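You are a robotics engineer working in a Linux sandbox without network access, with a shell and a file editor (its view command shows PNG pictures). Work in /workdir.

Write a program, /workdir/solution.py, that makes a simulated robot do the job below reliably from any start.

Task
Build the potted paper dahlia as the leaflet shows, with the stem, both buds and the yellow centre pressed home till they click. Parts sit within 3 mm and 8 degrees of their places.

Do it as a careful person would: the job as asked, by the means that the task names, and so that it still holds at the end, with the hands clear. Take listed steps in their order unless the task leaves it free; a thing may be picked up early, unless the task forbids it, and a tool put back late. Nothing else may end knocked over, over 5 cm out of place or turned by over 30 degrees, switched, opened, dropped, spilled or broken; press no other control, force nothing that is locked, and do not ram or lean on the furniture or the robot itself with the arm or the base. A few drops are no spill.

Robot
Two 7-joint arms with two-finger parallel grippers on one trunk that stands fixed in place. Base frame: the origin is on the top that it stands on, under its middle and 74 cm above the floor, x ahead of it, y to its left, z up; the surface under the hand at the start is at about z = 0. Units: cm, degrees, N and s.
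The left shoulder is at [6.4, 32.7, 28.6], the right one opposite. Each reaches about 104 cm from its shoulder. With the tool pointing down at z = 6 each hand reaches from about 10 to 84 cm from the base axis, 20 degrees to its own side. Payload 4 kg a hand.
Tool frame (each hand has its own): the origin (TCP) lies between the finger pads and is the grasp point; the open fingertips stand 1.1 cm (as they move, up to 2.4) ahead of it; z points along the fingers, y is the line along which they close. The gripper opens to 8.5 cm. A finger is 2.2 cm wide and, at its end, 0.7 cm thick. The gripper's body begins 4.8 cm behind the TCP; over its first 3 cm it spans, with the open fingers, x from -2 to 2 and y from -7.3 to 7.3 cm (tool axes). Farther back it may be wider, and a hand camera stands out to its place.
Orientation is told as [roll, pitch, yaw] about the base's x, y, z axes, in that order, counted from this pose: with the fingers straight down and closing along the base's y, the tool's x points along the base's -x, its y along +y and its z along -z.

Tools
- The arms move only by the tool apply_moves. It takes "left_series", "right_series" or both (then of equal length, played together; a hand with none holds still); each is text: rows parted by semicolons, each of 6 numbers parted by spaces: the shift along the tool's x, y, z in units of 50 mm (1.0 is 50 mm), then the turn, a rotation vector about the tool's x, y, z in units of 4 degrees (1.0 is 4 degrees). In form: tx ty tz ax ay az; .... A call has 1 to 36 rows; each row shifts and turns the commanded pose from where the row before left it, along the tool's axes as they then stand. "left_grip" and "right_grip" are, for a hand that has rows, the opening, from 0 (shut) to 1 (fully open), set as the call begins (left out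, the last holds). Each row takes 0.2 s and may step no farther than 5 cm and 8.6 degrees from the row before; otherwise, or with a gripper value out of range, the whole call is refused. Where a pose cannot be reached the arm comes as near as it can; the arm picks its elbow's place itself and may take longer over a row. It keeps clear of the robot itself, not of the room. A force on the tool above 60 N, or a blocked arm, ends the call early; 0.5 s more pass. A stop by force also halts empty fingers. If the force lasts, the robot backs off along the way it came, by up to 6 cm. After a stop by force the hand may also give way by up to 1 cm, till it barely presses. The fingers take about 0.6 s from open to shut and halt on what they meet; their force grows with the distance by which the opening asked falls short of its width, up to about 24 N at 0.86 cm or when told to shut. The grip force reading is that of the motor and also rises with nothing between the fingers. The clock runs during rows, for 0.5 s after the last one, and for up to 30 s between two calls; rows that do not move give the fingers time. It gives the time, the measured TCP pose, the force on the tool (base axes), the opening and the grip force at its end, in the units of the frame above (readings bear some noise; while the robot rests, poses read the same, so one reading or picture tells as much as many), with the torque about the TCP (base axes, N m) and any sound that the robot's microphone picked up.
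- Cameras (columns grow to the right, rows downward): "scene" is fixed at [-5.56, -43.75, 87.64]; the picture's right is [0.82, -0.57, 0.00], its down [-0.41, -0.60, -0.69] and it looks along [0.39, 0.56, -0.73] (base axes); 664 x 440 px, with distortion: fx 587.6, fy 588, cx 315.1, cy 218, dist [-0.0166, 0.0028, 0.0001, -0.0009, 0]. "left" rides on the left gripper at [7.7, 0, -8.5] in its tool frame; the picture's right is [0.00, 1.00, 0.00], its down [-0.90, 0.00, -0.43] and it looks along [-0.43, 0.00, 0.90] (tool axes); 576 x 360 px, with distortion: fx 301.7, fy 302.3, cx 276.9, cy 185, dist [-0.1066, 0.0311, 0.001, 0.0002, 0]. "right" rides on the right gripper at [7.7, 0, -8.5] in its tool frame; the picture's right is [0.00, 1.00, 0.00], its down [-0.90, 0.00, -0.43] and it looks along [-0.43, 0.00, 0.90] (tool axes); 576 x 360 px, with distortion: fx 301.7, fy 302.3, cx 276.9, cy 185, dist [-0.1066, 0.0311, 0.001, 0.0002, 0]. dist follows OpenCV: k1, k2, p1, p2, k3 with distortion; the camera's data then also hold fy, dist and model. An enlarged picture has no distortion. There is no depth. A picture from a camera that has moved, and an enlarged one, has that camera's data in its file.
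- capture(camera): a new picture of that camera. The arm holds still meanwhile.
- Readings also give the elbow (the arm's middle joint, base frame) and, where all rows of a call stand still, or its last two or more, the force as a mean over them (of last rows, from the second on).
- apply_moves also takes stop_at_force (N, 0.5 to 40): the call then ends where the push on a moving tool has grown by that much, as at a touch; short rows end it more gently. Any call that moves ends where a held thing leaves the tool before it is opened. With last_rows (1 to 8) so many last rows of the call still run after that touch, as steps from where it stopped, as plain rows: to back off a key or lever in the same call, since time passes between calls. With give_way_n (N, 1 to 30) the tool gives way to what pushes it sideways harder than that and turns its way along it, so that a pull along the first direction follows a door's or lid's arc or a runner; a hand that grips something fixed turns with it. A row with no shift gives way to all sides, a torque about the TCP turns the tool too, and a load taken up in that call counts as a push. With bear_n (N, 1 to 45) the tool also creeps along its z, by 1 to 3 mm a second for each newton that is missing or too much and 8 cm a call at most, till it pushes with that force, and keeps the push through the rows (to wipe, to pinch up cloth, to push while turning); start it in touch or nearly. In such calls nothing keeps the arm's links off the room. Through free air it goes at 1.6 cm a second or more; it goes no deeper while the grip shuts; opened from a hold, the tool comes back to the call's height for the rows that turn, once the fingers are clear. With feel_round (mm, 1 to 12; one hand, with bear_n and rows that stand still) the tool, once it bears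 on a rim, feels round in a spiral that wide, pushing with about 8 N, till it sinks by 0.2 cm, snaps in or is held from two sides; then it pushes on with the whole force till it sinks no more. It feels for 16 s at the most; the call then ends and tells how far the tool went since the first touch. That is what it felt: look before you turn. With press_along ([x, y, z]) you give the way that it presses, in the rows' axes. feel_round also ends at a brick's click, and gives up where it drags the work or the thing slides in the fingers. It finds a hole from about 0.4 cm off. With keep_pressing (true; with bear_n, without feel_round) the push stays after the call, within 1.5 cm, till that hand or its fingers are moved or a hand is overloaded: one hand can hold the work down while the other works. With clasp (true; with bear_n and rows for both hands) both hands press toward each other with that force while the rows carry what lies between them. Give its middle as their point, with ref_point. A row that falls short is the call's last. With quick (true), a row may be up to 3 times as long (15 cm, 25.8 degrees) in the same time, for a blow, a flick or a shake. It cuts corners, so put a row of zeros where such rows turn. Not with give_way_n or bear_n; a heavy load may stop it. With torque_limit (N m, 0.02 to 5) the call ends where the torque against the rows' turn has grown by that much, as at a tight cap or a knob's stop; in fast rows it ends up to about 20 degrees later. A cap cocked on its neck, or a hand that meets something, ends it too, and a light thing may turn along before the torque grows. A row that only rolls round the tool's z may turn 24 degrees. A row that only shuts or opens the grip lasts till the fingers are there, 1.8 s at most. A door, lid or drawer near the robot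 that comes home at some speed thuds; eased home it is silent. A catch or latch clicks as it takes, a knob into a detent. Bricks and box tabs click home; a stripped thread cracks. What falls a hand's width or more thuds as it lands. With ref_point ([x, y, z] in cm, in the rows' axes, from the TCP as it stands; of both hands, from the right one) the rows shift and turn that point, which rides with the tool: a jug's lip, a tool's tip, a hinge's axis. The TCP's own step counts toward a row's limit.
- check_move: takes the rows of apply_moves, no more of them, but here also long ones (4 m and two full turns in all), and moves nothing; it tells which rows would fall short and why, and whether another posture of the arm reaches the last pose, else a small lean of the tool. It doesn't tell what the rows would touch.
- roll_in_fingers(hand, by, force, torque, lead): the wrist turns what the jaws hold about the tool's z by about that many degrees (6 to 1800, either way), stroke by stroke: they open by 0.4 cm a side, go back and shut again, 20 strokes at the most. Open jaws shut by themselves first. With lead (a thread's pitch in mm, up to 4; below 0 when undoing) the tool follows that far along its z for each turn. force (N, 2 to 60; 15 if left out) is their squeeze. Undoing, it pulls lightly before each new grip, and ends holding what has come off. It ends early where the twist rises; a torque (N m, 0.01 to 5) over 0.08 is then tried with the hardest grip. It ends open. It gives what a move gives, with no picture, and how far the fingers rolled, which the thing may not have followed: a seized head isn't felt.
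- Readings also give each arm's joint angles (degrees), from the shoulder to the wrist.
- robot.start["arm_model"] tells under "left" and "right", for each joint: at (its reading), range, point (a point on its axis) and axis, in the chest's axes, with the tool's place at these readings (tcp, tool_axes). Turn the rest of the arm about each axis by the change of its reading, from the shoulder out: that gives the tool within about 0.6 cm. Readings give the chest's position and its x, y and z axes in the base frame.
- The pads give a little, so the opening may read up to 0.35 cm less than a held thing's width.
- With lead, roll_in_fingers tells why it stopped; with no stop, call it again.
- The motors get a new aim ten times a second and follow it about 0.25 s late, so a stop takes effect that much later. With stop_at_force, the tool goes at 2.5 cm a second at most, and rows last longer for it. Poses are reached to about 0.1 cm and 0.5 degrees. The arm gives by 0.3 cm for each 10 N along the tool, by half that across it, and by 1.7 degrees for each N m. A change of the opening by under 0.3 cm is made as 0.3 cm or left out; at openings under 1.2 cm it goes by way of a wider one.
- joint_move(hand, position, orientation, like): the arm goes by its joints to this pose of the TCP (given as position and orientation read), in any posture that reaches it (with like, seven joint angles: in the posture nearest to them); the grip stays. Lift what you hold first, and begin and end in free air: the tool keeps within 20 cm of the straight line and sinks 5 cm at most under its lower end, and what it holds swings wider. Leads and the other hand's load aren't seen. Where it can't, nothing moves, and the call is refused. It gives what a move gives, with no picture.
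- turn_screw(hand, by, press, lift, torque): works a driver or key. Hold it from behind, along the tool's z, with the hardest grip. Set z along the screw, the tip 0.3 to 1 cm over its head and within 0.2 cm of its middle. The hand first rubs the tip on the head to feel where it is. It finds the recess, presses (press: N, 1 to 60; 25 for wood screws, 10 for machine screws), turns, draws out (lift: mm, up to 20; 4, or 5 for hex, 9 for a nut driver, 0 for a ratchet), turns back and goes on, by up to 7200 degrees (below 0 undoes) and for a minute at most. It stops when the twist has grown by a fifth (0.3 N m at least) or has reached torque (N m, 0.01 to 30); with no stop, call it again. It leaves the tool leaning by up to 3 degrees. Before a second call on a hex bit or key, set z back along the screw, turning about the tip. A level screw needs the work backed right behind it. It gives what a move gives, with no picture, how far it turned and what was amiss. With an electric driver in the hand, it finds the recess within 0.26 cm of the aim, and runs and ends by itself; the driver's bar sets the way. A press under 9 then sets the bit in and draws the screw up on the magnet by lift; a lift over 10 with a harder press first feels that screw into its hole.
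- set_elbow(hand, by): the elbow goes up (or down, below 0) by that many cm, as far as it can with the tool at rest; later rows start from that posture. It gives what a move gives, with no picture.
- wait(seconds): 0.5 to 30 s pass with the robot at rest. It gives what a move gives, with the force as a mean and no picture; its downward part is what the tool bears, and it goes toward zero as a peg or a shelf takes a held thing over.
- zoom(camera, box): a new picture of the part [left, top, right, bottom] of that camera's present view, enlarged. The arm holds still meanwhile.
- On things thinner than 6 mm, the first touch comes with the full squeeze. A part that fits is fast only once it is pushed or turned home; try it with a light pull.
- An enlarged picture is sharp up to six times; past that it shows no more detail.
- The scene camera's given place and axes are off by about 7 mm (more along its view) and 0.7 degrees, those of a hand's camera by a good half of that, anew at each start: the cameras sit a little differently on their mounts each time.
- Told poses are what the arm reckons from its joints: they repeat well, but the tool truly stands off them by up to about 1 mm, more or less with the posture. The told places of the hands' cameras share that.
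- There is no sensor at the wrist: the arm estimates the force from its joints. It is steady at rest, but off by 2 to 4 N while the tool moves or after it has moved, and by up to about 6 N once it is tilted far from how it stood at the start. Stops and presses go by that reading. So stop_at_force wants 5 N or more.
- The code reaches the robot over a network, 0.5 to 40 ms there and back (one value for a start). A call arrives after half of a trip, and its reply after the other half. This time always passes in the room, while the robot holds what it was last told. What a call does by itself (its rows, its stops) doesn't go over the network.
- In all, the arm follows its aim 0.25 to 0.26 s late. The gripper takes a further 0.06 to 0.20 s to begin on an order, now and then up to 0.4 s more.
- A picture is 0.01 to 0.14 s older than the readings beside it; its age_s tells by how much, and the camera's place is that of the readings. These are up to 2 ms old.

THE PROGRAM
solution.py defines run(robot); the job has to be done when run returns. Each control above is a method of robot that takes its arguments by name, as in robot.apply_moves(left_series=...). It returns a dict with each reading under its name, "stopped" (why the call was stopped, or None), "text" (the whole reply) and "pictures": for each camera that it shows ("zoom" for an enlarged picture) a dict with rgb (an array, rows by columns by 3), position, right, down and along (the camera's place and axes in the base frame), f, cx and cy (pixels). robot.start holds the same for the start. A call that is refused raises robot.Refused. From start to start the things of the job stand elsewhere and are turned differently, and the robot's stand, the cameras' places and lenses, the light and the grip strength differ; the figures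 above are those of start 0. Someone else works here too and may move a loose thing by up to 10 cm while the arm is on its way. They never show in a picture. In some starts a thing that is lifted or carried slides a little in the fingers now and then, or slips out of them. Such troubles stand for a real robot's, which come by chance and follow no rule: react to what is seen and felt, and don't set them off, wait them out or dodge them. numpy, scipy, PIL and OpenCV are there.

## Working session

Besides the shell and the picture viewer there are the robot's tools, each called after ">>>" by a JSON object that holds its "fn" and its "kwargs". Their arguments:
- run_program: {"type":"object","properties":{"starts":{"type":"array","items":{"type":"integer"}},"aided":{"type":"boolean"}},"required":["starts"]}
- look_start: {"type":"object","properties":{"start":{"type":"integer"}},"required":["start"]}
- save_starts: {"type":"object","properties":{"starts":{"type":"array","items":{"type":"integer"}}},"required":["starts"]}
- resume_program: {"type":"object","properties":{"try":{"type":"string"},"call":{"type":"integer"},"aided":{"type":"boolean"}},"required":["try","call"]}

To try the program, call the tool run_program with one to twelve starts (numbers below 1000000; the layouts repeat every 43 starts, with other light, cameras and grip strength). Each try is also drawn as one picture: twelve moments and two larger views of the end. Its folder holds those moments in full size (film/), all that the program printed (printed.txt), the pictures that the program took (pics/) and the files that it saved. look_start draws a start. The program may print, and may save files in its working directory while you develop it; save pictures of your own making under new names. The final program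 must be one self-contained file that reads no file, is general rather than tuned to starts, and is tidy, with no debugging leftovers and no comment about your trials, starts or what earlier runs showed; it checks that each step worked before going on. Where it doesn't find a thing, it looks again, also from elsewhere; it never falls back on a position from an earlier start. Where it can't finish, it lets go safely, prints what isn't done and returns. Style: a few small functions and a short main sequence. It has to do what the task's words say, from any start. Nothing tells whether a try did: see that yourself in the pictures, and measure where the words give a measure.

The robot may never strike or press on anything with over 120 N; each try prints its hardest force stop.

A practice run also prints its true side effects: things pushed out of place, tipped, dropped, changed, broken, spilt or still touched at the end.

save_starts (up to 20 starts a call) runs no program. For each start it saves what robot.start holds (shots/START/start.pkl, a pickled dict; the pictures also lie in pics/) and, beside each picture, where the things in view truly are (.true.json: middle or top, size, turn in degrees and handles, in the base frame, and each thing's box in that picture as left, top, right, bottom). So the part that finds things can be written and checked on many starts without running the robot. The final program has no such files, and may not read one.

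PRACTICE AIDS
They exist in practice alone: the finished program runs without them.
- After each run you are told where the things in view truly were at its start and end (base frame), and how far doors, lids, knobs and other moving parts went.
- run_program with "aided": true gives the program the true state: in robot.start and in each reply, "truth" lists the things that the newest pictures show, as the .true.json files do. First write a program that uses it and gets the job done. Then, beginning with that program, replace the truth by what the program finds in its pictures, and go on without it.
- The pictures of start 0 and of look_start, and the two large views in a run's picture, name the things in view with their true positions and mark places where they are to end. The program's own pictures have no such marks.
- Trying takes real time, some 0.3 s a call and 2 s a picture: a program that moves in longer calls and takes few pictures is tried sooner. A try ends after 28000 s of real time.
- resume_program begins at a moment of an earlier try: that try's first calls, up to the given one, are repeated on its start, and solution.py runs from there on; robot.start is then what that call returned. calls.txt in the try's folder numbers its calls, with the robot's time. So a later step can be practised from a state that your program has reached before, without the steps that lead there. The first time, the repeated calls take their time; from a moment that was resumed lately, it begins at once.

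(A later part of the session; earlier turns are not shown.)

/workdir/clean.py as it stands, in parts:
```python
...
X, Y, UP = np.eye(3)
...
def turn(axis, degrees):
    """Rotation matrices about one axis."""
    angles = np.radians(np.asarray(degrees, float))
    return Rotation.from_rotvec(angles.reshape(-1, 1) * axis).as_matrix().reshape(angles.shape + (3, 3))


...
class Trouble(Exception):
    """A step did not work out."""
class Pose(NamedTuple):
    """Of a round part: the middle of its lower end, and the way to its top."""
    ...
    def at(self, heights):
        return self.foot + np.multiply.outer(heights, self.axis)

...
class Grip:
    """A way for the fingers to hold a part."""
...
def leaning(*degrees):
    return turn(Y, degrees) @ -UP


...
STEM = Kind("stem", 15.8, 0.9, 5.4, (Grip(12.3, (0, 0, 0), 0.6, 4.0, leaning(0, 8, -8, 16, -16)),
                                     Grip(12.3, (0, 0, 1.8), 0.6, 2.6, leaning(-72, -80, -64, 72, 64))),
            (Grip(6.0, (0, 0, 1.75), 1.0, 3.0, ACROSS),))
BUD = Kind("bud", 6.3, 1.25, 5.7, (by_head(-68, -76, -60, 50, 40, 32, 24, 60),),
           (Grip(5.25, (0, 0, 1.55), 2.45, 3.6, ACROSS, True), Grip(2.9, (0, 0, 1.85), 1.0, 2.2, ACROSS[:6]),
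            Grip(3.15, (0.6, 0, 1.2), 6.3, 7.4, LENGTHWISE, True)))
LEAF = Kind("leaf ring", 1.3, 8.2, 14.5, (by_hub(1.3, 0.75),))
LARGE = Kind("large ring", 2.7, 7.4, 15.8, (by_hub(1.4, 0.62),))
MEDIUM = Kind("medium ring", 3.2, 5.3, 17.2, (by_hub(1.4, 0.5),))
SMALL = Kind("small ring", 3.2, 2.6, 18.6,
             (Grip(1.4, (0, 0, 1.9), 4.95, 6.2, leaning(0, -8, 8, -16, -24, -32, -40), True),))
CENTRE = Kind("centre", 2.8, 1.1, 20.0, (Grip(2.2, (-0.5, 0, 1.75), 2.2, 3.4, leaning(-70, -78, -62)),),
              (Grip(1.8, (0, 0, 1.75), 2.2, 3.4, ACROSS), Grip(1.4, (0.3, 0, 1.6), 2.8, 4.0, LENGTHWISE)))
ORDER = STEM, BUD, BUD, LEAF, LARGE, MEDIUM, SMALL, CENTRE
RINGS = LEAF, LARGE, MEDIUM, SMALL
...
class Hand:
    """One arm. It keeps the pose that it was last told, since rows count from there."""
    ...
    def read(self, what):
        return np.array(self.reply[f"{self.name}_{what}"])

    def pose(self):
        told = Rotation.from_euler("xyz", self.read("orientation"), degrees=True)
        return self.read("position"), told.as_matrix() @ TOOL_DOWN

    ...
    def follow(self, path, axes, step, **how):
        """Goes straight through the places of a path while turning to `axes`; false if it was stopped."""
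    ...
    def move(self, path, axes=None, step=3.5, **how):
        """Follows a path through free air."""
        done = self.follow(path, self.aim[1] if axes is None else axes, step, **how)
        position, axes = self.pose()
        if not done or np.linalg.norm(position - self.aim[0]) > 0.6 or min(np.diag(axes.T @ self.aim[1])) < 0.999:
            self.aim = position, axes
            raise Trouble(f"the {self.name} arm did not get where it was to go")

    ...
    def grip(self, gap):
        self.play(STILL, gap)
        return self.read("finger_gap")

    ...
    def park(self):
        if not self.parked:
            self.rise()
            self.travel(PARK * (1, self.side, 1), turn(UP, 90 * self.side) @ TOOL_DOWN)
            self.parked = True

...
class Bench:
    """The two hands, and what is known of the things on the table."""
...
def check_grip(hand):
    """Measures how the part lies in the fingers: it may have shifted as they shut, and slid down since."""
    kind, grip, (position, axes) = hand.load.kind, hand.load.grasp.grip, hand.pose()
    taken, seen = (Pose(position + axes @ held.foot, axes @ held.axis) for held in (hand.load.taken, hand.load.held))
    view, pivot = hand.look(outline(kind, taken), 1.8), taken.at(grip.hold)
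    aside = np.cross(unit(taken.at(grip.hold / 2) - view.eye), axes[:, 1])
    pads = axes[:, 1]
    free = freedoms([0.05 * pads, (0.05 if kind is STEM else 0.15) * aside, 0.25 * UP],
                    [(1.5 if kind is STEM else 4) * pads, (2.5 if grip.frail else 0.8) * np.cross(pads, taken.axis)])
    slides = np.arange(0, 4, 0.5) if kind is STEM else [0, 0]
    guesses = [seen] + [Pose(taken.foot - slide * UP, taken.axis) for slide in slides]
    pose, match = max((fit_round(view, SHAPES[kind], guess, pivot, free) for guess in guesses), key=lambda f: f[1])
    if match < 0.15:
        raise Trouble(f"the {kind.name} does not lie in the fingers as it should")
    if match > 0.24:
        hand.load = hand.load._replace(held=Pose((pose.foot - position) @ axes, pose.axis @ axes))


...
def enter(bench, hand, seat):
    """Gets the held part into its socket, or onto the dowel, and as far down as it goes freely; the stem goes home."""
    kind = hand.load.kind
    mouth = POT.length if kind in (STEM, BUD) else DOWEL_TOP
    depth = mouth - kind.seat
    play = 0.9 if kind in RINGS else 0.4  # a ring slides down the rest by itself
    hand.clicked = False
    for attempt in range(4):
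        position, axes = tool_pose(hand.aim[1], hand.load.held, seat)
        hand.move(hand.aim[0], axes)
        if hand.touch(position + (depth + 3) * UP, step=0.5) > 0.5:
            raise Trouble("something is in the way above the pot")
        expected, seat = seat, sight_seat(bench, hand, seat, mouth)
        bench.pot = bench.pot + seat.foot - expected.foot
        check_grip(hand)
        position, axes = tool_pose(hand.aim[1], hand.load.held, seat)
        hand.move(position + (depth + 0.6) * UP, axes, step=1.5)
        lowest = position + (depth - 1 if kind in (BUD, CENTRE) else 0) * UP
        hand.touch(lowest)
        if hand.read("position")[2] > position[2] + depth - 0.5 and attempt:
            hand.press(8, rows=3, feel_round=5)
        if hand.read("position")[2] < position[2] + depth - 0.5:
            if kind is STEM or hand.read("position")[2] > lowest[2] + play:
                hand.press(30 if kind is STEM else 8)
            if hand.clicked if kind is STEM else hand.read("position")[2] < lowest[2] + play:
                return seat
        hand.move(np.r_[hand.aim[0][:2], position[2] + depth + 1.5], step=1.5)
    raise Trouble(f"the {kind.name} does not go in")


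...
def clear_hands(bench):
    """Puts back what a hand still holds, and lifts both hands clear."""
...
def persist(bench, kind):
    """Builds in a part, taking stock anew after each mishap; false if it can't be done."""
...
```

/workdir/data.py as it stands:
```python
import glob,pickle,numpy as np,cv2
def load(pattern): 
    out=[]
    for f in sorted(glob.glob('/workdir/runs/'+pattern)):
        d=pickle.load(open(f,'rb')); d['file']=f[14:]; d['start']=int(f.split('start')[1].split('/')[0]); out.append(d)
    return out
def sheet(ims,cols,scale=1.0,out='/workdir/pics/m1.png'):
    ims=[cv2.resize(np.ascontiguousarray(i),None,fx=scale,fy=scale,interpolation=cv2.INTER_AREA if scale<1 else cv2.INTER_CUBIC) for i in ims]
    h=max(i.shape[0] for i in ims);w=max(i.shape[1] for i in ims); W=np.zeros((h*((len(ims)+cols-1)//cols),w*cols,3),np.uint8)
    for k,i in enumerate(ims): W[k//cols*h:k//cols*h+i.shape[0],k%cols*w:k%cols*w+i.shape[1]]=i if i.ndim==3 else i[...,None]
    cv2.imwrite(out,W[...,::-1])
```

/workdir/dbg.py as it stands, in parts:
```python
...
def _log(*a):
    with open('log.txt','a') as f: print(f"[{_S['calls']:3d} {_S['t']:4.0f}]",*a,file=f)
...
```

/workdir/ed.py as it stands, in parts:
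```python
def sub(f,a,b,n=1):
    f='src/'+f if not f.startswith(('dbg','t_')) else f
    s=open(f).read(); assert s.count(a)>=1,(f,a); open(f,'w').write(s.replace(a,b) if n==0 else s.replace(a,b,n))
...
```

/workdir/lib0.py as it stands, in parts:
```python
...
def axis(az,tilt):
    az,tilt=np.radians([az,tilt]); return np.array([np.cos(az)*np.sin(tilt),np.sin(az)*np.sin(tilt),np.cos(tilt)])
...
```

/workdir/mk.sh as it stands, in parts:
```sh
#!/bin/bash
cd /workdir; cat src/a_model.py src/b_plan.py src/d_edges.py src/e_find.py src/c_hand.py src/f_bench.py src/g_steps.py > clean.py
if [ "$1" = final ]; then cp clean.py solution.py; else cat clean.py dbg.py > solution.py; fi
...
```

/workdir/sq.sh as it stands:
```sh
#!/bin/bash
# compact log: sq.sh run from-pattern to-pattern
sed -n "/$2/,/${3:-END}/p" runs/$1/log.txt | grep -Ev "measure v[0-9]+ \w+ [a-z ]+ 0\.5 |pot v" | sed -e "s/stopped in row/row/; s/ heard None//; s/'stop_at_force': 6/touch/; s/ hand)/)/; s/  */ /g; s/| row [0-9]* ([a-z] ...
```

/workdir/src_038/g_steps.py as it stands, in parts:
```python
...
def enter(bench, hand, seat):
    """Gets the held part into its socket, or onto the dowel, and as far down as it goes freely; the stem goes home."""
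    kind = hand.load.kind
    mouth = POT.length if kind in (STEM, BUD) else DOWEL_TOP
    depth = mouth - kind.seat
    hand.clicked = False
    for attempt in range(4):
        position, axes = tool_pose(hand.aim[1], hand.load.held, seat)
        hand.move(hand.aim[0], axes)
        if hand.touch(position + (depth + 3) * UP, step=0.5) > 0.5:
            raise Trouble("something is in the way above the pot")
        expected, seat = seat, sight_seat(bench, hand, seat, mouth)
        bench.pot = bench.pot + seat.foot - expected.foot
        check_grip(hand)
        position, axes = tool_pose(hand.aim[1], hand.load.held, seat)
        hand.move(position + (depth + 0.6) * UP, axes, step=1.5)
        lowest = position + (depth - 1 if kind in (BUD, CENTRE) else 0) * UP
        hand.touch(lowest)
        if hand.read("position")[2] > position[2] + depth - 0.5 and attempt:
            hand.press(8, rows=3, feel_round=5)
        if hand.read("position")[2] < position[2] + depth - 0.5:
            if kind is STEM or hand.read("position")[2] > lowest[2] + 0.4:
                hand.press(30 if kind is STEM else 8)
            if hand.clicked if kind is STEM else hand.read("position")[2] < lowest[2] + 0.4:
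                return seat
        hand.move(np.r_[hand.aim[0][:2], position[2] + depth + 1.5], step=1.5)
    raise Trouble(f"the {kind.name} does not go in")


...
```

View /workdir/pics/m1.png

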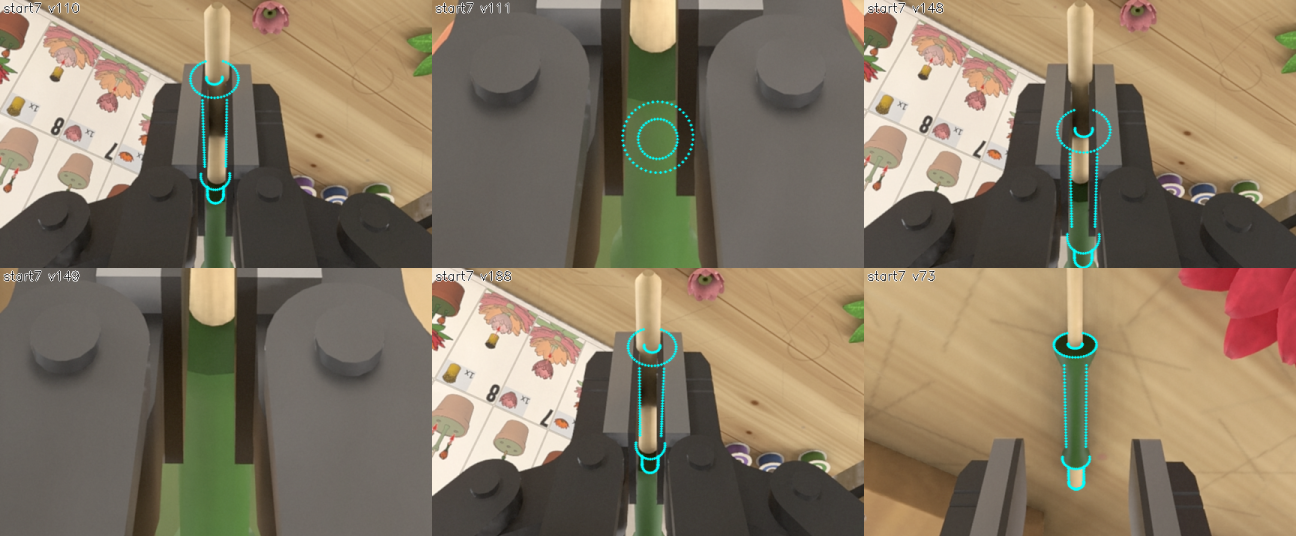

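```bash
cd /workdir && for s in 1 2 3 4 6 8 11 20 41; do echo "== $s"; ./sq.sh 039_start$s "dropped small" "RESULT small" | grep -E "TAKE|TROUBLE|measure.* ring 0.(15|3)|grip|IN PLACE|entered|feel" | grep -v purpose| sed -n '/tilt 4[78]/,$p' | cut -c1-150 | head -14; done
```

```text
== 1
[195 496] measure v94 right small ring 0.3 q 0.41 mid (18.23 4.77 1.76) tilt 48 az 164 ERR (0.03 -0.03 0.06) tilt 48 yaw 89.0
[197 497] measure v95 right small ring 0.15 q 0.38 mid (18.24 4.78 1.78) tilt 48 az 164 ERR (0.04 -0.02 0.08) tilt 48 yaw 89.0
[212 516] grip v96 small ring q 0.46 F 10.7 gap 4.64 at (0.14 0.06 1.72) lean (-37.3 -1.0) tilt 45 TRUE (0.02 0.07 1.91) tilt 45 err (0.24 -0.02 -0.35
[223 536] grip v99 small ring q 0.43 F 10.7 gap 4.64 at (0.17 0.06 1.68) lean (-37.8 -0.1) tilt 1 TRUE (-0.06 0.11 1.90) tilt 0 err (0.35 -0.05 -0.38)
[226 549] entered (-0.06 0.02 0.59)
== 2
[346 714] measure v193 left small ring 0.3 q 0.35 mid (40.42 22.20 1.77) tilt 48 az -152 ERR (0.02 0.00 0.07) tilt 47 yaw 176.0
[348 715] measure v194 left small ring 0.15 q 0.31 mid (40.46 22.21 1.79) tilt 48 az -152 ERR (0.06 0.01 0.09) tilt 47 yaw 176.0
[363 732] grip v195 small ring q 0.40 F 11.2 gap 4.65 at (0.04 0.07 1.55) lean (-38.3 -0.6) tilt 46 TRUE (-0.04 0.05 1.67) tilt 47 err (0.21 0.02 -0.2
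[374 752] grip v198 small ring q 0.42 F 10.9 gap 4.65 at (0.06 0.08 1.51) lean (-37.6 -0.6) tilt 1 TRUE (-0.05 0.07 1.71) tilt 2 err (0.24 0.00 -0.35)
[377 764] entered (0.01 -0.05 0.60)
== 3
[173 406] measure v97 left small ring 0.3 q 0.39 mid (18.68 -21.58 1.77) tilt 48 az -126 ERR (0.08 0.22 0.07) tilt 47 yaw 21.0
[175 407] measure v98 left small ring 0.15 q 0.38 mid (18.66 -21.62 1.80) tilt 48 az -126 ERR (0.06 0.18 0.10) tilt 47 yaw 21.0
[184 418] grip v99 small ring q 0.48 F 11.9 gap 4.87 at (0.03 -0.04 1.70) lean (-38.7 1.5) tilt 46 TRUE (-0.15 -0.07 1.88) tilt 47 err (0.30 0.03 -0.3
[195 440] grip v102 small ring q 0.45 F 12.2 gap 4.87 at (0.05 -0.05 1.66) lean (-38.4 -0.1) tilt 2 TRUE (-0.22 -0.08 1.79) tilt 2 err (0.40 0.04 -0.2
[209 459] grip v105 small ring q 0.47 F 11.8 gap 4.87 at (0.01 -0.05 1.63) lean (-39.2 0.1) tilt 1 TRUE (-0.23 -0.06 1.86) tilt 4 err (0.36 0.02 -0.38
[223 477] grip v108 small ring q 0.48 F 16.2 gap 5.0 at (0.02 -0.04 1.48) lean (-41.4 1.4) tilt 2 TRUE (-0.24 -0.04 1.85) tilt 6 err (0.39 0.00 -0.52)
[237 496] grip v111 small ring q 0.46 F 15.6 gap 5.0 at (-0.03 -0.04 1.45) lean (-42.7 1.7) tilt 2 TRUE (-0.25 0.02 1.75) tilt 5 err (0.36 -0.06 -0.45
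[242 506] TROUBLE enter the small ring does not go in
[277 576] TAKE small ring 1 cost 14.1 width 4.95 lean -40 (18.2 -21.4 3.5)
[281 625] measure v132 left small ring 0.3 q 0.39 mid (18.42 -21.86 1.77) tilt 48 az -126 ERR (0.12 0.14 0.07) tilt 47 yaw 22.0
[283 626] measure v133 left small ring 0.15 q 0.37 mid (18.38 -21.89 1.78) tilt 48 az -126 ERR (0.08 0.11 0.08) tilt 47 yaw 22.0
[292 638] grip v134 small ring q 0.48 F 12.6 gap 4.87 at (0.07 -0.03 1.66) lean (-38.8 1.0) tilt 46 TRUE (-0.11 0.01 1.81) tilt 47 err (0.31 -0.04 -0.
[303 659] grip v137 small ring q 0.45 F 12.6 gap 4.87 at (0.10 -0.03 1.62) lean (-38.0 -0.3) tilt 2 TRUE (-0.09 -0.04 1.74) tilt 1 err (0.31 0.01 -0.2
[317 679] grip v140 small ring q 0.48 F 16.3 gap 5.0 at (0.13 -0.03 1.49) lean (-39.2 0.5) tilt 1 TRUE (-0.21 -0.04 1.82) tilt 4 err (0.48 0.02 -0.49)
== 4
[198 432] measure v102 left small ring 0.3 q 0.41 mid (36.33 22.06 1.76) tilt 48 az -60 ERR (-0.07 -0.04 0.06) tilt 47 yaw -165.0
[200 433] measure v103 left small ring 0.15 q 0.40 mid (36.26 22.07 1.79) tilt 48 az -59 ERR (-0.14 -0.03 0.09) tilt 47 yaw -165.0
[212 447] grip v104 small ring q 0.48 F 11.8 gap 4.96 at (0.05 0.02 1.82) lean (-34.0 -0.9) tilt 49 TRUE (-0.09 0.03 1.98) tilt 47 err (0.25 -0.02 -0.
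[223 471] grip v107 small ring q 0.46 F 11.5 gap 4.96 at (0.09 0.02 1.76) lean (-33.5 -0.5) tilt 1 TRUE (-0.07 0.01 1.91) tilt 2 err (0.27 0.01 -0.31)
[226 483] entered (0.09 -0.03 0.51)
== 6
[262 562] measure v124 left small ring 0.3 q 0.41 mid (50.15 9.53 1.75) tilt 48 az -138 ERR (0.05 0.13 0.05) tilt 48 yaw -106.0
[264 563] measure v125 left small ring 0.15 q 0.36 mid (50.13 9.50 1.76) tilt 48 az -138 ERR (0.03 0.10 0.06) tilt 48 yaw -106.0
[276 577] grip v126 small ring q 0.42 F 14.0 gap 4.92 at (0.09 0.00 1.76) lean (-38.2 -0.1) tilt 46 TRUE (0.02 0.02 1.85) tilt 48 err (0.19 -0.01 -0.2
[287 594] grip v129 small ring q 0.44 F 12.9 gap 4.92 at (0.09 0.01 1.62) lean (-38.8 -0.1) tilt 1 TRUE (-0.09 -0.11 1.67) tilt 3 err (0.31 0.13 -0.20
[301 613] grip v132 small ring q 0.46 F 13.7 gap 4.92 at (0.02 0.02 1.62) lean (-40.0 -0.3) tilt 1 TRUE (-0.08 -0.11 1.77) tilt 4 err (0.24 0.12 -0.31
[304 626] entered (0.12 0.21 0.43)
== 8
[128 333] measure v53 right small ring 0.3 q 0.40 mid (23.28 12.79 1.75) tilt 48 az -69 ERR (-0.02 0.19 0.05) tilt 48 yaw -37.0
[130 334] measure v54 right small ring 0.15 q 0.36 mid (23.29 12.77 1.78) tilt 48 az -69 ERR (-0.01 0.17 0.08) tilt 48 yaw -37.0
[145 350] grip v55 small ring q 0.45 F 13.2 gap 4.93 at (0.11 0.03 1.69) lean (-38.4 -0.0) tilt 46 TRUE (-0.07 -0.00 1.85) tilt 48 err (0.30 0.03 -0.3
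[156 364] grip v58 small ring q 0.41 F 11.5 gap 4.87 at (0.27 -0.02 1.66) lean (-37.8 0.1) tilt 1 TRUE (0.07 -0.04 1.96) tilt 3 err (0.32 0.02 -0.45)
[170 386] grip v61 small ring q 0.43 F 11.0 gap 4.81 at (0.35 -0.05 1.69) lean (-38.8 1.4) tilt 2 TRUE (0.22 -0.11 2.02) tilt 5 err (0.26 0.06 -0.49)
[184 404] grip v64 small ring q 0.41 F 9.9 gap 4.81 at (0.27 -0.06 1.66) lean (-41.2 2.0) tilt 2 TRUE (0.07 -0.18 1.89) tilt 6 err (0.33 0.12 -0.38)
[198 422] grip v67 small ring q 0.42 F 10.1 gap 4.81 at (0.26 -0.06 1.64) lean (-41.6 2.1) tilt 1 TRUE (0.11 -0.18 1.93) tilt 4 err (0.29 0.13 -0.44)
[203 433] TROUBLE enter the small ring does not go in
[234 486] TAKE small ring 1 cost 11.1 width 4.95 lean -40 (24.3 12.8 3.3)
[238 536] measure v84 left small ring 0.3 q 0.42 mid (23.58 12.52 1.75) tilt 48 az -78 ERR (0.08 0.12 0.05) tilt 48 yaw -44.0
[240 537] measure v85 left small ring 0.15 q 0.40 mid (23.59 12.56 1.77) tilt 48 az -78 ERR (0.09 0.16 0.07) tilt 48 yaw -44.0
[258 557] grip v86 small ring q 0.44 F 12.8 gap 4.76 at (-0.01 0.02 1.77) lean (-39.1 0.7) tilt 47 TRUE (-0.07 -0.11 1.86) tilt 48 err (0.19 0.13 -0.2
[269 579] grip v89 small ring q 0.47 F 10.8 gap 4.73 at (0.09 0.09 1.49) lean (-38.0 -0.9) tilt 2 TRUE (-0.06 0.02 1.75) tilt 3 err (0.28 0.06 -0.42)
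[272 592] entered (0.02 -0.11 0.44)
== 11
== 20
[180 385] measure v107 right small ring 0.3 q 0.35 mid (51.29 -7.10 1.75) tilt 48 az 140 ERR (0.09 -0.10 0.05) tilt 47 yaw 109.0
[182 386] measure v108 right small ring 0.15 q 0.31 mid (51.27 -7.00 1.80) tilt 48 az 142 ERR (0.07 0.00 0.10) tilt 47 yaw 109.0
[194 400] grip v109 small ring q 0.46 F 13.9 gap 4.85 at (0.10 0.06 1.81) lean (-33.2 -0.3) tilt 49 TRUE (0.01 0.08 1.92) tilt 47 err (0.20 -0.02 -0.2
[205 415] grip v112 small ring q 0.43 F 14.1 gap 4.85 at (0.19 0.06 1.70) lean (-33.8 -0.4) tilt 1 TRUE (-0.03 0.12 1.91) tilt 2 err (0.33 -0.06 -0.37
[208 428] entered (-0.00 0.03 0.47)
== 41
[295 633] measure v141 right small ring 0.3 q 0.39 mid (20.51 20.03 1.75) tilt 48 az 3 ERR (-0.09 0.03 0.05) tilt 48 yaw 35.0
[297 634] measure v142 right small ring 0.15 q 0.35 mid (20.49 20.04 1.77) tilt 48 az 3 ERR (-0.11 0.04 0.07) tilt 48 yaw 35.0
[318 656] grip v143 small ring q 0.38 F 14.6 gap 4.59 at (-0.09 -0.10 1.76) lean (-39.5 1.9) tilt 47 TRUE (-0.12 -0.15 1.74) tilt 48 err (0.16 0.05 -0
[329 669] grip v146 small ring q 0.40 F 14.7 gap 4.59 at (-0.13 -0.10 1.82) lean (-41.0 0.8) tilt 2 TRUE (-0.10 -0.11 1.73) tilt 2 err (0.10 0.01 -0.0
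[332 682] entered (0.16 -0.04 0.20)
```

```bash
cd /workdir && ./sq.sh 039_start3 "grip v99" "does not go" | cut -c1-120| head -16; ./sq.sh 039_start8 "grip v55" "does not go" | cut -c1-120 | head -12; python lv.py 039_start3 102 105 108 039_start8 58 61 64
```

```text
[184 418] grip v99 small ring q 0.48 F 11.9 gap 4.87 at (0.03 -0.04 1.70) lean (-38.7 1.5) tilt 46 TRUE (-0.15 -0.07 1.8
[186 432] carried cost 0.0 (29.5 -16.5 17.2)
[194 440] seat v101 q 0.35 (28.68 -17.46 14.50) moved (-0.04 -0.17 0.00) ERR (-0.12 -0.16) tilt 0
[195 440] grip v102 small ring q 0.45 F 12.2 gap 4.87 at (0.05 -0.05 1.66) lean (-38.4 -0.1) tilt 2 TRUE (-0.22 -0.08 1.
[197 446] left {touch} (29.40 -16.64 21.99) F (0 0 -0) gap 4.87 
[198 448] left {'bear_n': 8} (29.42 -16.66 21.01) F (-0 1 3) gap 4.87 | None
[208 459] seat v104 q 0.35 (28.72 -17.49 14.50) moved (0.03 -0.03 0.00) ERR (-0.08 -0.19) tilt 0
[209 459] grip v105 small ring q 0.47 F 11.8 gap 4.87 at (0.01 -0.05 1.63) lean (-39.2 0.1) tilt 1 TRUE (-0.23 -0.06 1.8
[211 464] left {touch} (29.35 -16.81 23.16) F (1 0 0) gap 4.97 
[212 467] left {'bear_n': 8} (29.38 -16.77 22.65) F (0 0 4) gap 5.0 | None
[222 477] seat v107 q 0.35 (28.69 -17.48 14.50) moved (-0.03 0.01 0.00) ERR (-0.11 -0.18) tilt 0
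[223 477] grip v108 small ring q 0.48 F 16.2 gap 5.0 at (0.02 -0.04 1.48) lean (-41.4 1.4) tilt 2 TRUE (-0.24 -0.04 1.85
[225 482] left {touch} (29.39 -16.73 22.81) F (-0 -1 1) gap 5.0 
[226 485] left {'bear_n': 8} (29.39 -16.82 21.96) F (-1 0 5) gap 5.0 | None
[236 496] seat v110 q 0.34 (28.66 -17.45 14.50) moved (-0.03 0.02 0.00) ERR (-0.14 -0.15) tilt 0
[237 496] grip v111 small ring q 0.46 F 15.6 gap 5.0 at (-0.03 -0.04 1.45) lean (-42.7 1.7) tilt 2 TRUE (-0.25 0.02 1.75
[145 350] grip v55 small ring q 0.45 F 13.2 gap 4.93 at (0.11 0.03 1.69) lean (-38.4 -0.0) tilt 46 TRUE (-0.07 -0.00 1.8
[147 357] carried cost 0.0 (38.2 7.4 17.2)
[155 364] seat v57 q 0.26 (38.42 8.67 14.50) moved (0.19 0.13 0.00) ERR (0.12 0.17) tilt 0
[156 364] grip v58 small ring q 0.41 F 11.5 gap 4.87 at (0.27 -0.02 1.66) lean (-37.8 0.1) tilt 1 TRUE (0.07 -0.04 1.96)
[158 372] right {touch} (38.43 7.42 20.57) F (3 -1 1) gap 4.87 
[159 375] right {'bear_n': 8} (38.48 7.49 20.17) F (-0 -4 4) gap 4.87 | None
[169 386] seat v60 q 0.26 (38.38 8.72 14.50) moved (-0.04 0.05 0.00) ERR (0.08 0.12) tilt 0
[170 386] grip v61 small ring q 0.43 F 11.0 gap 4.81 at (0.35 -0.05 1.69) lean (-38.8 1.4) tilt 2 TRUE (0.22 -0.11 2.02)
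[172 391] right {touch} (38.48 7.39 22.97) F (4 -1 1) gap 4.81 
[173 393] right {'bear_n': 8} (38.49 7.39 21.90) F (1 -4 3) gap 4.81 | None
[183 404] seat v63 q 0.26 (38.39 8.70 14.50) moved (0.01 -0.02 0.00) ERR (0.09 0.10) tilt 0
[184 404] grip v64 small ring q 0.41 F 9.9 gap 4.81 at (0.27 -0.06 1.66) lean (-41.2 2.0) tilt 2 TRUE (0.07 -0.18 1.89) 
```

View /workdir/pics/m1.png

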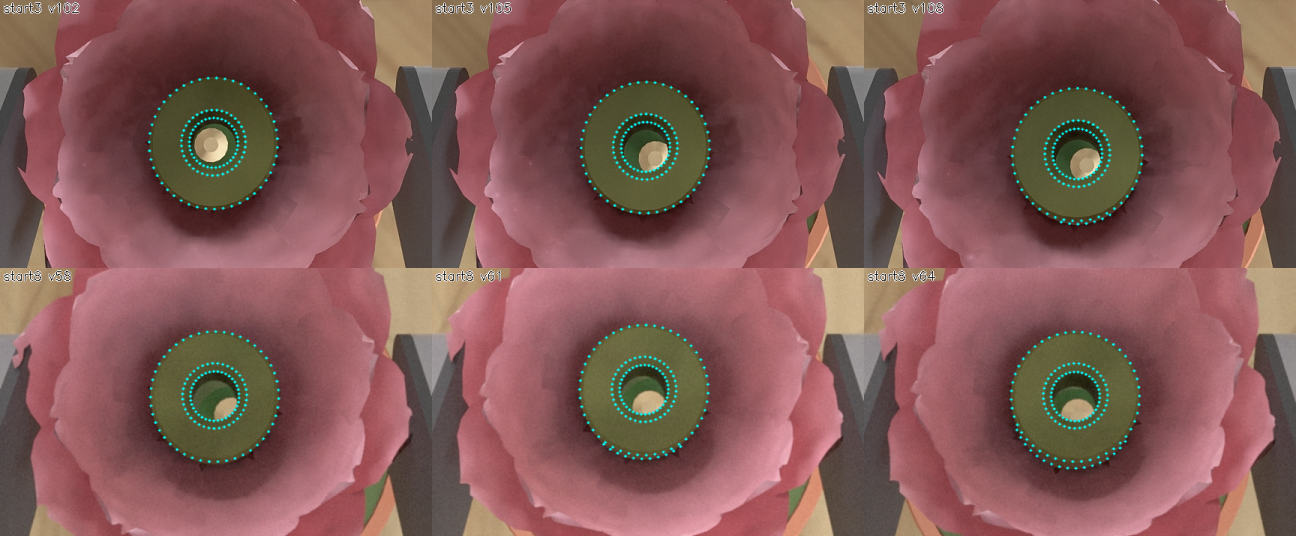

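```bash
cd /workdir && python - <<'EOF'
from ed import *
sub('a_model.py','Grip(12.3, (0, 0, 1.8), 0.6, 2.6, leaning(-72, -80, -64, 72, 64))),','Grip(6.0, (-0.4, 0, 1.85), 1.0, 3.0, leaning(50, 40, 60))),')
sub('g_steps.py','''    play = 0.9 if kind in RINGS else 0.4  # a ring slides down the rest by itself
''','''    play = depth - 1.5 if kind in RINGS else 0.4  # a ring that binds on the dowel slides down once it is let go
''')
sub('g_steps.py','''hand.read("position")[2] > lowest[2] + play:''','''hand.read("position")[2] > lowest[2] + 0.4:''')
sub('g_steps.py','''[Pose(taken.foot - slide * UP, taken.axis) for slide in slides]''','''[Pose(taken.at(-slide * taken.axis[2]), taken.axis) for slide in slides]''')
EOF
./mk.sh; cat > x6.py <<'EOF'
_left={STEM:1}; _rng=None; _in=[]
_take=take
def take(bench,part,grasp):
    kind=part.kind
    hand=_take(bench,part,grasp)
    if _left.get(kind):
        _left[kind]-=1
        p=grasp.visit.path; h=_rng.uniform(8,20)
        hand.move([p[1],p[3]+(h-10)*UP+turn(UP,_rng.uniform(0,360))@X*4]); hand.move(hand.aim[0],turn(X,_rng.uniform(-12,12))@hand.aim[1])
        z=hand.read('position')[2]; hand.load=None
        d=turn(UP,_rng.uniform(0,360))@X*_rng.choice([3,5])+4*UP
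        hand.follow(hand.aim[0]+d,hand.aim[1],1.5,gap=hand.read('finger_gap')+.6); hand.aim=hand.pose()
        _log('EXP dropped',kind.name,f'from {z:.0f}')
        raise Trouble('dropped on purpose')
    return hand
_enter=enter
def enter(bench,hand,seat):
    kind=hand.load.kind
    if kind in _in:
        _in.remove(kind)
        if kind is STEM:
            pr=Hand.press
            def no(self,f,*a,**k):
                if f==30: raise Trouble('x')
                return pr(self,f,*a,**k)
            Hand.press=no
            try: _enter(bench,hand,seat)
            except Trouble: pass
            Hand.press=pr
        else: _enter(bench,hand,seat)
        hand.load=None; hand.grip(hand.read('finger_gap')+.6); hand.move(hand.aim[0]+4*UP,step=1.5)
        _log('EXP left in place',kind.name); raise Trouble('left on purpose')
    return _enter(bench,hand,seat)
def _run(robot):
    global _rng
    _rng=np.random.default_rng(int(abs(robot.start['right_position'][0]*100+robot.start['left_position'][0]*1000)))
    _in.extend([(STEM,BUD,LEAF,LARGE,MEDIUM,SMALL,CENTRE)[i] for i in _rng.choice(7,3,replace=False)]); _log('EXP in place',[k.name for k in _in])
    bench=Bench(robot)
    for kind in ORDER:
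        ok=persist(bench,kind); _log('EXP RESULT',kind.name,ok)
        if not ok or not _in: break
    clear_hands(bench)
    for hand in bench.hands.values(): hand.park()
EOF
cat clean.py dbg.py x6.py > solution.py
```

```text
1168 clean.py
```

>>> {"fn": "run_program", "kwargs": {"starts": [1,2,3,4,6,7,8,11,20,41], "aided": true}}

```text
start 1: the program ran to its end; ended at 1089 s after 561 calls; force stops 0; side effects: none; picture: runs/040_start1/film.png
truly, at the start (base frame, cm): plaster-filled pot middle [28.8, -5.4, 3.8], turned 57.0 degrees; leaf ring middle [47.4, 39.8, 0.7], turned 97.0 degrees; large petal ring middle [22.1, -36.5, 1.3], turned -95.0 degrees; medium petal ring middle [39.2, 18.2, 1.6], turned -6.0 degrees; small petal ring middle [15.4, 6.8, 1.6], turned 116.0 degrees; dahlia stem middle [42.5, -25.0, 8.6], turned -90.0 degrees; dahlia bud middle [53.7, -1.4, 0.8], turned 102.0 degrees; dahlia bud middle [50.9, -19.2, 0.8], turned 9.0 degrees; dahlia centre middle [46.8, -2.3, 1.0], turned 64.0 degrees; leaflet middle [67.4, 4.4, 13.3], turned -92.0 degrees; dye tub middle [72.0, -41.5, 2.7], turned -115.0 degrees; plaster tub middle [73.0, -53.0, 4.0], turned -90.0 degrees; drilled block middle [42.5, -25.0, 1.4], turned -90.0 degrees; dye tub middle [74.0, -36.0, 2.7], turned -80.0 degrees; dye tub middle [67.0, -63.0, 2.7], turned -70.0 degrees; dye tub middle [75.0, -61.5, 2.7], turned -85.0 degrees
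truly, at the end (base frame, cm): plaster-filled pot middle [28.8, -5.5, 3.8], turned 57.0 degrees; leaf ring middle [28.8, -5.1, 15.2], turned 99.0 degrees; large petal ring middle [28.8, -5.6, 17.2], turned -113.0 degrees; medium petal ring middle [29.0, -5.5, 18.8], turned 9.0 degrees; small petal ring middle [28.9, -5.5, 20.2], turned 114.0 degrees; dahlia stem middle [28.8, -5.5, 13.3], turned 136.0 degrees; dahlia bud middle [27.2, -8.0, 8.8], turned -89.0 degrees; dahlia bud middle [30.5, -3.0, 8.8], turned 29.0 degrees; dahlia centre middle [28.8, -5.5, 21.5], turned -37.0 degrees
dropped on purpose
the stem slipped out of the fingers
left on purpose
solution.py:1107: RuntimeWarning: invalid value encountered in scalar floor_divide
  for held in grip.poses() for side in (1, -1)), key=lambda visit: visit.cost // 5)
left on purpose
the medium ring is no longer where it was
left on purpose

start 2: the program ran to its end; ended at 1103 s after 601 calls; force stops 0; side effects: none; picture: runs/040_start2/film.png
truly, at the start (base frame, cm): plaster-filled pot middle [16.7, 15.0, 3.8], turned 77.0 degrees; leaf ring middle [23.8, 39.9, 0.7], turned -85.0 degrees; large petal ring middle [18.3, -20.1, 1.3], turned 6.0 degrees; medium petal ring middle [31.6, 8.3, 1.6], turned -11.0 degrees; small petal ring middle [39.7, 23.3, 1.6], turned 160.0 degrees; dahlia stem middle [39.1, -18.2, 8.6], turned -78.0 degrees; dahlia bud middle [30.7, -6.5, 0.8], turned -47.0 degrees; dahlia bud middle [45.5, 5.0, 0.8], turned -49.0 degrees; drilled block middle [39.1, -18.2, 1.4], turned -78.0 degrees; leaflet middle [64.1, 9.8, 13.3], turned -83.0 degrees; ribbon reel middle [58.5, 56.5, 1.1], turned -90.0 degrees; ribbon reel middle [56.5, 63.5, 1.1],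 turned -90.0 degrees; ribbon reel middle [51.0, 69.0, 1.1], turned -90.0 degrees; crepe fold middle [67.0, 55.0, 1.8], turned -89.0 degrees; ribbon reel middle [58.0, 70.0, 1.1], turned -90.0 degrees; crepe fold middle [67.0, 55.0, 0.6], turned -94.0 degrees
truly, at the end (base frame, cm): leaf ring middle [16.3, 15.0, 15.2], turned 173.0 degrees; large petal ring middle [16.8, 14.9, 17.2], turned -23.0 degrees; medium petal ring middle [16.7, 14.9, 18.8], turned -76.0 degrees; small petal ring middle [16.7, 15.0, 20.2], turned -65.0 degrees; dahlia bud middle [17.4, 17.9, 8.8], turned 61.0 degrees; dahlia centre middle [16.7, 15.0, 21.5], turned -19.0 degrees
dropped on purpose
left on purpose
left on purpose
solution.py:1107: RuntimeWarning: invalid value encountered in scalar floor_divide
  for held in grip.poses() for side in (1, -1)), key=lambda visit: visit.cost // 5)
the leaf ring is no longer where it was
the medium ring slipped out of the fingers
the centre slipped out of the fingers
left on purpose

start 3: the program ran to its end; ended at 344 s after 255 calls; force stops 0; side effects: none; picture: runs/040_start3/film.png
truly, at the start (base frame, cm): plaster-filled pot middle [28.8, -17.3, 3.8], turned -98.0 degrees; leaf ring middle [22.0, 4.9, 0.7], turned 149.0 degrees; large petal ring middle [23.6, -53.9, 1.3], turned 159.0 degrees; medium petal ring middle [46.3, -4.4, 1.6], turned 87.0 degrees; small petal ring middle [16.8, -25.9, 1.6], turned 1.0 degrees; dahlia stem middle [42.6, -44.6, 8.6], turned -84.0 degrees; dahlia bud middle [14.2, -14.7, 0.8], turned 153.0 degrees; dahlia bud middle [17.8, -38.8, 0.8], turned -131.0 degrees; dahlia centre middle [40.9, -29.6, 1.0], turned 110.0 degrees; drilled block middle [42.6, -44.6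, 1.4], turned -84.0 degrees; leaflet middle [66.7, -21.6, 13.3], turned -95.0 degrees; dye tub middle [72.0, -56.5, 2.7], turned -115.0 degrees; ribbon reel middle [63.5, 31.5, 1.1], turned -90.0 degrees
truly, at the end (base frame, cm): large petal ring middle [23.6, -53.9, 1.3], turned 159.0 degrees; medium petal ring middle [46.3, -4.4, 1.6], turned 87.0 degrees; small petal ring middle [16.8, -25.9, 1.6], turned 1.0 degrees; dahlia stem middle [43.7, -41.6, 3.7], turned 0.0 degrees; dahlia bud middle [14.2, -14.7, 0.8], turned 153.0 degrees; dahlia bud middle [17.8, -38.8, 0.8], turned -131.0 degrees; dahlia centre middle [40.9, -29.6, 1.0], turned 110.0 degrees
dropped on purpose
no hand can bring the stem to its place
no hand can bring the stem to its place
no hand can bring the stem to its place
no hand can bring the stem to its place
no hand can bring the stem to its place

start 4: the program ran to its end; ended at 977 s after 492 calls; force stops 0; side effects: none; picture: runs/040_start4/film.png
truly, at the start (base frame, cm): plaster-filled pot middle [35.4, 11.1, 3.8], turned -146.0 degrees; leaf ring middle [22.7, 31.2, 0.7], turned 87.0 degrees; large petal ring middle [17.2, -14.9, 1.3], turned 165.0 degrees; medium petal ring middle [19.0, 2.2, 1.6], turned 10.0 degrees; small petal ring middle [39.6, 27.6, 1.6], turned -175.0 degrees; dahlia stem middle [39.6, -15.5, 8.6], turned -86.0 degrees; dahlia bud middle [37.9, -3.5, 0.8], turned -11.0 degrees; dahlia bud middle [35.5, -32.7, 0.8], turned 40.0 degrees; dahlia centre middle [46.2, -1.0, 1.0], turned -47.0 degrees; drilled block middle [39.6, -15.5, 1.4], turned -86.0 degrees; leaflet middle [66.4, -4.0, 13.3], turned -90.0 degrees
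truly, at the end (base frame, cm): plaster-filled pot middle [35.4, 11.0, 3.8], turned -146.0 degrees; leaf ring middle [35.7, 11.2, 15.2], turned 20.0 degrees; large petal ring middle [35.3, 11.2, 17.2], turned 115.0 degrees; medium petal ring middle [35.4, 11.2, 18.8], turned 84.0 degrees; small petal ring middle [35.3, 11.1, 20.2], turned -72.0 degrees; dahlia stem middle [35.4, 11.0, 13.3], turned 21.0 degrees; dahlia bud middle [37.8, 12.7, 8.8], turned 59.0 degrees; dahlia bud middle [32.9, 9.4, 8.8], turned -162.0 degrees; dahlia centre middle [35.4, 11.0, 21.5], turned -171.0 degrees
dropped on purpose
left on purpose
left on purpose
left on purpose

start 6: the program ran to its end; ended at 366 s after 265 calls; force stops 0; side effects: none; picture: runs/040_start6/film.png
truly, at the start (base frame, cm): plaster-filled pot middle [34.8, -4.0, 3.8], turned 176.0 degrees; leaf ring middle [29.0, 24.3, 0.7], turned -40.0 degrees; large petal ring middle [32.6, -20.5, 1.3], turned -93.0 degrees; medium petal ring middle [13.7, -2.8, 1.6], turned -77.0 degrees; small petal ring middle [48.0, 9.5, 1.6], turned -129.0 degrees; dahlia stem middle [47.3, -16.5, 8.6], turned -95.0 degrees; dahlia bud middle [16.6, -19.2, 0.8], turned -149.0 degrees; dahlia bud middle [48.2, -36.7, 0.8], turned -135.0 degrees; dahlia centre middle [40.6, 4.9, 1.0], turned -14.0 degrees; leaflet middle [64.9, 0.0, 13.3], turned -90.0 degrees; drilled block middle [47.3, -16.5, 1.4], turned -95.0 degrees
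truly, at the end (base frame, cm): plaster-filled pot middle [34.8, -4.0, 3.8], turned 176.0 degrees; leaf ring middle [29.0, 24.3, 0.7], turned -40.0 degrees; large petal ring middle [32.6, -20.5, 1.3], turned -93.0 degrees; medium petal ring middle [13.7, -2.8, 1.6], turned -77.0 degrees; small petal ring middle [48.0, 9.5, 1.6], turned -129.0 degrees; dahlia stem middle [38.7, -25.8, 0.9], turned -32.0 degrees; dahlia bud middle [16.6, -19.2, 0.8], turned -149.0 degrees; dahlia bud middle [48.2, -36.7, 0.8], turned -135.0 degrees; dahlia centre middle [22.1, 9.1, 1.0], turned -85.0 degrees
dropped on purpose
no hand can bring the stem to its place
no hand can bring the stem to its place
no hand can bring the stem to its place
no hand can bring the stem to its place
no hand can bring the stem to its place

start 7: the program ran to its end; ended at 580 s after 308 calls; force stops 0; side effects: none; picture: runs/040_start7/film.png
truly, at the start (base frame, cm): plaster-filled pot middle [35.0, -1.4, 3.8], turned -63.0 degrees; leaf ring middle [24.6, 44.9, 0.7], turned -5.0 degrees; large petal ring middle [13.7, -15.1, 1.3], turned -2.0 degrees; medium petal ring middle [15.4, 16.4, 1.6], turned -166.0 degrees; small petal ring middle [37.2, 19.5, 1.6], turned 65.0 degrees; dahlia stem middle [38.8, -22.3, 8.6], turned -84.0 degrees; dahlia bud middle [48.2, -30.1, 0.8], turned 30.0 degrees; dahlia bud middle [45.6, -7.3, 0.8], turned -95.0 degrees; dahlia centre middle [21.7, 5.6, 1.0], turned 53.0 degrees; leaflet middle [66.3, 1.9, 13.3], turned -89.0 degrees; drilled block middle [38.8, -22.3, 1.4], turned -84.0 degrees
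truly, at the end (base frame, cm): plaster-filled pot middle [35.0, -1.4, 3.8], turned -63.0 degrees; leaf ring middle [24.6, 44.9, 0.7], turned -5.0 degrees; large petal ring middle [13.7, -15.1, 1.3], turned -2.0 degrees; medium petal ring middle [15.4, 16.4, 1.6], turned -166.0 degrees; small petal ring middle [37.2, 19.5, 1.6], turned 65.0 degrees; dahlia stem middle [35.0, -1.4, 13.3], turned -158.0 degrees; dahlia bud middle [36.3, -4.1, 8.9], turned -75.0 degrees; dahlia bud middle [47.0, -7.6, 0.8], turned -21.0 degrees; dahlia centre middle [21.7, 5.6, 1.0], turned 53.0 degrees
dropped on purpose
left on purpose
solution.py:1107: RuntimeWarning: invalid value encountered in scalar floor_divide
  for held in grip.poses() for side in (1, -1)), key=lambda visit: visit.cost // 5)
the left arm is stuck: it found no way there; nothing moved
the left arm is stuck: it found no way there; nothing moved
the left arm is stuck: it found no way there; nothing moved
the left arm is stuck: it found no way there; nothing moved
the left arm is stuck: it found no way there; nothing moved

start 8: the program ran to its end; ended at 1602 s after 1261 calls; force stops 0; side effects: none; picture: runs/040_start8/film.png
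truly, at the start (base frame, cm): plaster-filled pot middle [38.3, 8.5, 3.8], turned 149.0 degrees; leaf ring middle [43.6, 31.1, 0.7], turned -123.0 degrees; large petal ring middle [21.8, -12.7, 1.3], turned 20.0 degrees; medium petal ring middle [23.9, 28.7, 1.6], turned 89.0 degrees; small petal ring middle [22.8, 11.2, 1.6], turned -47.0 degrees; dahlia stem middle [52.4, -1.2, 8.6], turned -84.0 degrees; dahlia bud middle [52.3, 13.1, 0.8], turned -61.0 degrees; dahlia bud middle [46.8, -11.3, 0.8], turned 135.0 degrees; dahlia centre middle [15.5, 2.6, 1.0], turned -56.0 degrees; drilled block middle [52.4, -1.2, 1.4], turned -84.0 degrees; leaflet middle [68.5, 5.6, 13.3], turned -88.0 degrees; dye tub middle [72.0, -26.5, 2.7], turned -115.0 degrees; dye tub middle [74.0, -21.0, 2.7], turned -80.0 degrees
truly, at the end (base frame, cm): plaster-filled pot middle [38.3, 8.5, 3.8], turned 149.0 degrees; leaf ring middle [43.6, 31.1, 0.7], turned -123.0 degrees; large petal ring middle [21.8, -12.7, 1.3], turned 20.0 degrees; medium petal ring middle [23.9, 28.7, 1.6], turned 89.0 degrees; small petal ring middle [22.8, 11.2, 1.6], turned -47.0 degrees; dahlia stem middle [61.6, -4.5, 6.6], turned -81.0 degrees; dahlia bud middle [52.3, 13.1, 0.8], turned -61.0 degrees; dahlia bud middle [46.8, -11.3, 0.8], turned 135.0 degrees; dahlia centre middle [15.5, 2.6, 1.0], turned -56.0 degrees
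dropped on purpose
the stem is nowhere to be seen
the stem is nowhere to be seen
the stem is nowhere to be seen
the stem is nowhere to be seen
the stem is nowhere to be seen

start 11: the program ran to its end; ended at 439 s after 293 calls; force stops 0; side effects: none; picture: runs/040_start11/film.png
truly, at the start (base frame, cm): plaster-filled pot middle [23.8, 5.6, 3.8], turned -80.0 degrees; leaf ring middle [31.5, 32.7, 0.7], turned 1.0 degrees; large petal ring middle [17.4, -12.4, 1.3], turned -103.0 degrees; medium petal ring middle [42.9, 6.1, 1.6], turned 86.0 degrees; small petal ring middle [23.0, 18.9, 1.6], turned -73.0 degrees; dahlia stem middle [40.8, -12.8, 8.6], turned -97.0 degrees; dahlia bud middle [41.3, 20.1, 0.8], turned 92.0 degrees; dahlia bud middle [35.2, -29.5, 0.8], turned 143.0 degrees; dahlia centre middle [13.8, 3.2, 1.0], turned -74.0 degrees; drilled block middle [40.8, -12.8, 1.4], turned -97.0 degrees; leaflet middle [64.0, 3.0, 13.3], turned -87.0 degrees; ribbon reel middle [58.5, 56.5, 1.1], turned -90.0 degrees; crepe fold middle [67.0, 55.0, 1.8], turned -89.0 degrees
truly, at the end (base frame, cm): plaster-filled pot middle [23.8, 5.6, 3.8], turned -80.0 degrees; leaf ring middle [31.5, 32.7, 0.7], turned 1.0 degrees; large petal ring middle [17.4, -12.4, 1.3], turned -103.0 degrees; medium petal ring middle [42.9, 6.1, 1.6], turned 86.0 degrees; small petal ring middle [23.0, 18.9, 1.6], turned -73.0 degrees; dahlia stem middle [41.8, -9.2, 3.7], turned 179.0 degrees; dahlia bud middle [41.3, 20.1, 0.8], turned 92.0 degrees; dahlia bud middle [35.2, -29.5, 0.8], turned 143.0 degrees; dahlia centre middle [48.7, -27.2, 1.0], turned -144.0 degrees
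dropped on purpose
no hand can bring the stem to its place
no hand can bring the stem to its place
no hand can bring the stem to its place
no hand can bring the stem to its place
no hand can bring the stem to its place

start 20: the program ran to its end; ended at 908 s after 502 calls; force stops 0; side effects: none; picture: runs/040_start20/film.png
truly, at the start (base frame, cm): plaster-filled pot middle [35.4, 3.6, 3.8], turned 33.0 degrees; leaf ring middle [39.6, 28.0, 0.7], turned -152.0 degrees; large petal ring middle [24.7, -30.4, 1.3], turned 12.0 degrees; medium petal ring middle [10.0, 14.0, 1.6], turned 134.0 degrees; small petal ring middle [49.6, -5.9, 1.6], turned 128.0 degrees; dahlia stem middle [41.8, -31.8, 8.6], turned -107.0 degrees; dahlia bud middle [49.5, -25.4, 0.8], turned 21.0 degrees; dahlia bud middle [50.5, -16.4, 0.8], turned 6.0 degrees; dahlia centre middle [23.7, -16.3, 1.0], turned 141.0 degrees; leaflet middle [67.9, 1.8, 13.3], turned -88.0 degrees; drilled block middle [41.8, -31.8, 1.4], turned -107.0 degrees; dye tub middle [72.0, -46.5, 2.7], turned -115.0 degrees; plaster tub middle [73.0, -58.0, 4.0], turned -90.0 degrees; dye tub middle [74.0, -41.0, 2.7], turned -80.0 degrees; dye tub middle [67.0, -68.0, 2.7], turned -70.0 degrees; dye tub middle [75.0, -66.5, 2.7], turned -85.0 degrees
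truly, at the end (base frame, cm): plaster-filled pot middle [35.4, 3.7, 3.8], turned 33.0 degrees; leaf ring middle [35.7, 3.4, 15.2], turned -33.0 degrees; large petal ring middle [35.5, 3.7, 17.2], turned 25.0 degrees; medium petal ring middle [35.3, 3.7, 18.8], turned 134.0 degrees; small petal ring middle [35.4, 3.6, 20.2], turned -52.0 degrees; dahlia stem middle [35.4, 3.7, 13.3], turned -132.0 degrees; dahlia bud middle [32.9, 2.0, 8.8], turned -105.0 degrees; dahlia bud middle [37.9, 5.3, 8.8], turned 76.0 degrees; dahlia centre middle [23.7, -16.3, 1.0], turned 141.0 degrees
dropped on purpose
left on purpose
left on purpose
solution.py:1107: RuntimeWarning: invalid value encountered in scalar floor_divide
  for held in grip.poses() for side in (1, -1)), key=lambda visit: visit.cost // 5)
the fingers missed the large ring
left on purpose

start 41: the program ran to its end; ended at 1623 s after 1240 calls; force stops 0; side effects: none; picture: runs/040_start41/film.png
truly, at the start (base frame, cm): plaster-filled pot middle [26.9, 7.6, 3.8], turned 90.0 degrees; leaf ring middle [28.8, 46.3, 0.7], turned 63.0 degrees; large petal ring middle [23.9, -21.3, 1.3], turned 88.0 degrees; medium petal ring middle [34.0, 24.7, 1.6], turned 100.0 degrees; small petal ring middle [22.9, 24.1, 1.6], turned 23.0 degrees; dahlia stem middle [41.0, -19.7, 8.6], turned -116.0 degrees; dahlia bud middle [34.9, -3.4, 0.8], turned -62.0 degrees; dahlia bud middle [44.7, 6.8, 0.8], turned -176.0 degrees; dahlia centre middle [8.3, 6.7, 1.0], turned -7.0 degrees; drilled block middle [41.0, -19.7, 1.4], turned -116.0 degrees; leaflet middle [65.8, 6.4, 13.3], turned -105.0 degrees; dye tub middle [74.0, -26.0, 2.7], turned -80.0 degrees; dye tub middle [72.0, -31.5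, 2.7], turned -115.0 degrees; ribbon reel middle [63.5, 56.5, 1.1], turned -90.0 degrees
truly, at the end (base frame, cm): plaster-filled pot middle [26.9, 7.6, 3.8], turned 90.0 degrees; leaf ring middle [28.8, 46.3, 0.7], turned 63.0 degrees; large petal ring middle [23.8, -21.3, 1.4], turned 87.0 degrees; medium petal ring middle [34.0, 24.7, 1.6], turned 100.0 degrees; small petal ring middle [22.9, 24.1, 1.6], turned 23.0 degrees; dahlia stem middle [27.1, -16.0, 0.8], turned -163.0 degrees; dahlia bud middle [34.9, -3.4, 0.8], turned -62.0 degrees; dahlia bud middle [44.7, 6.8, 0.8], turned -176.0 degrees; dahlia centre middle [49.1, 17.7, 1.0], turned -78.0 degrees
dropped on purpose
the stem is nowhere to be seen
the stem is nowhere to be seen
the stem is nowhere to be seen
the stem is nowhere to be seen
the stem is nowhere to be seen
```

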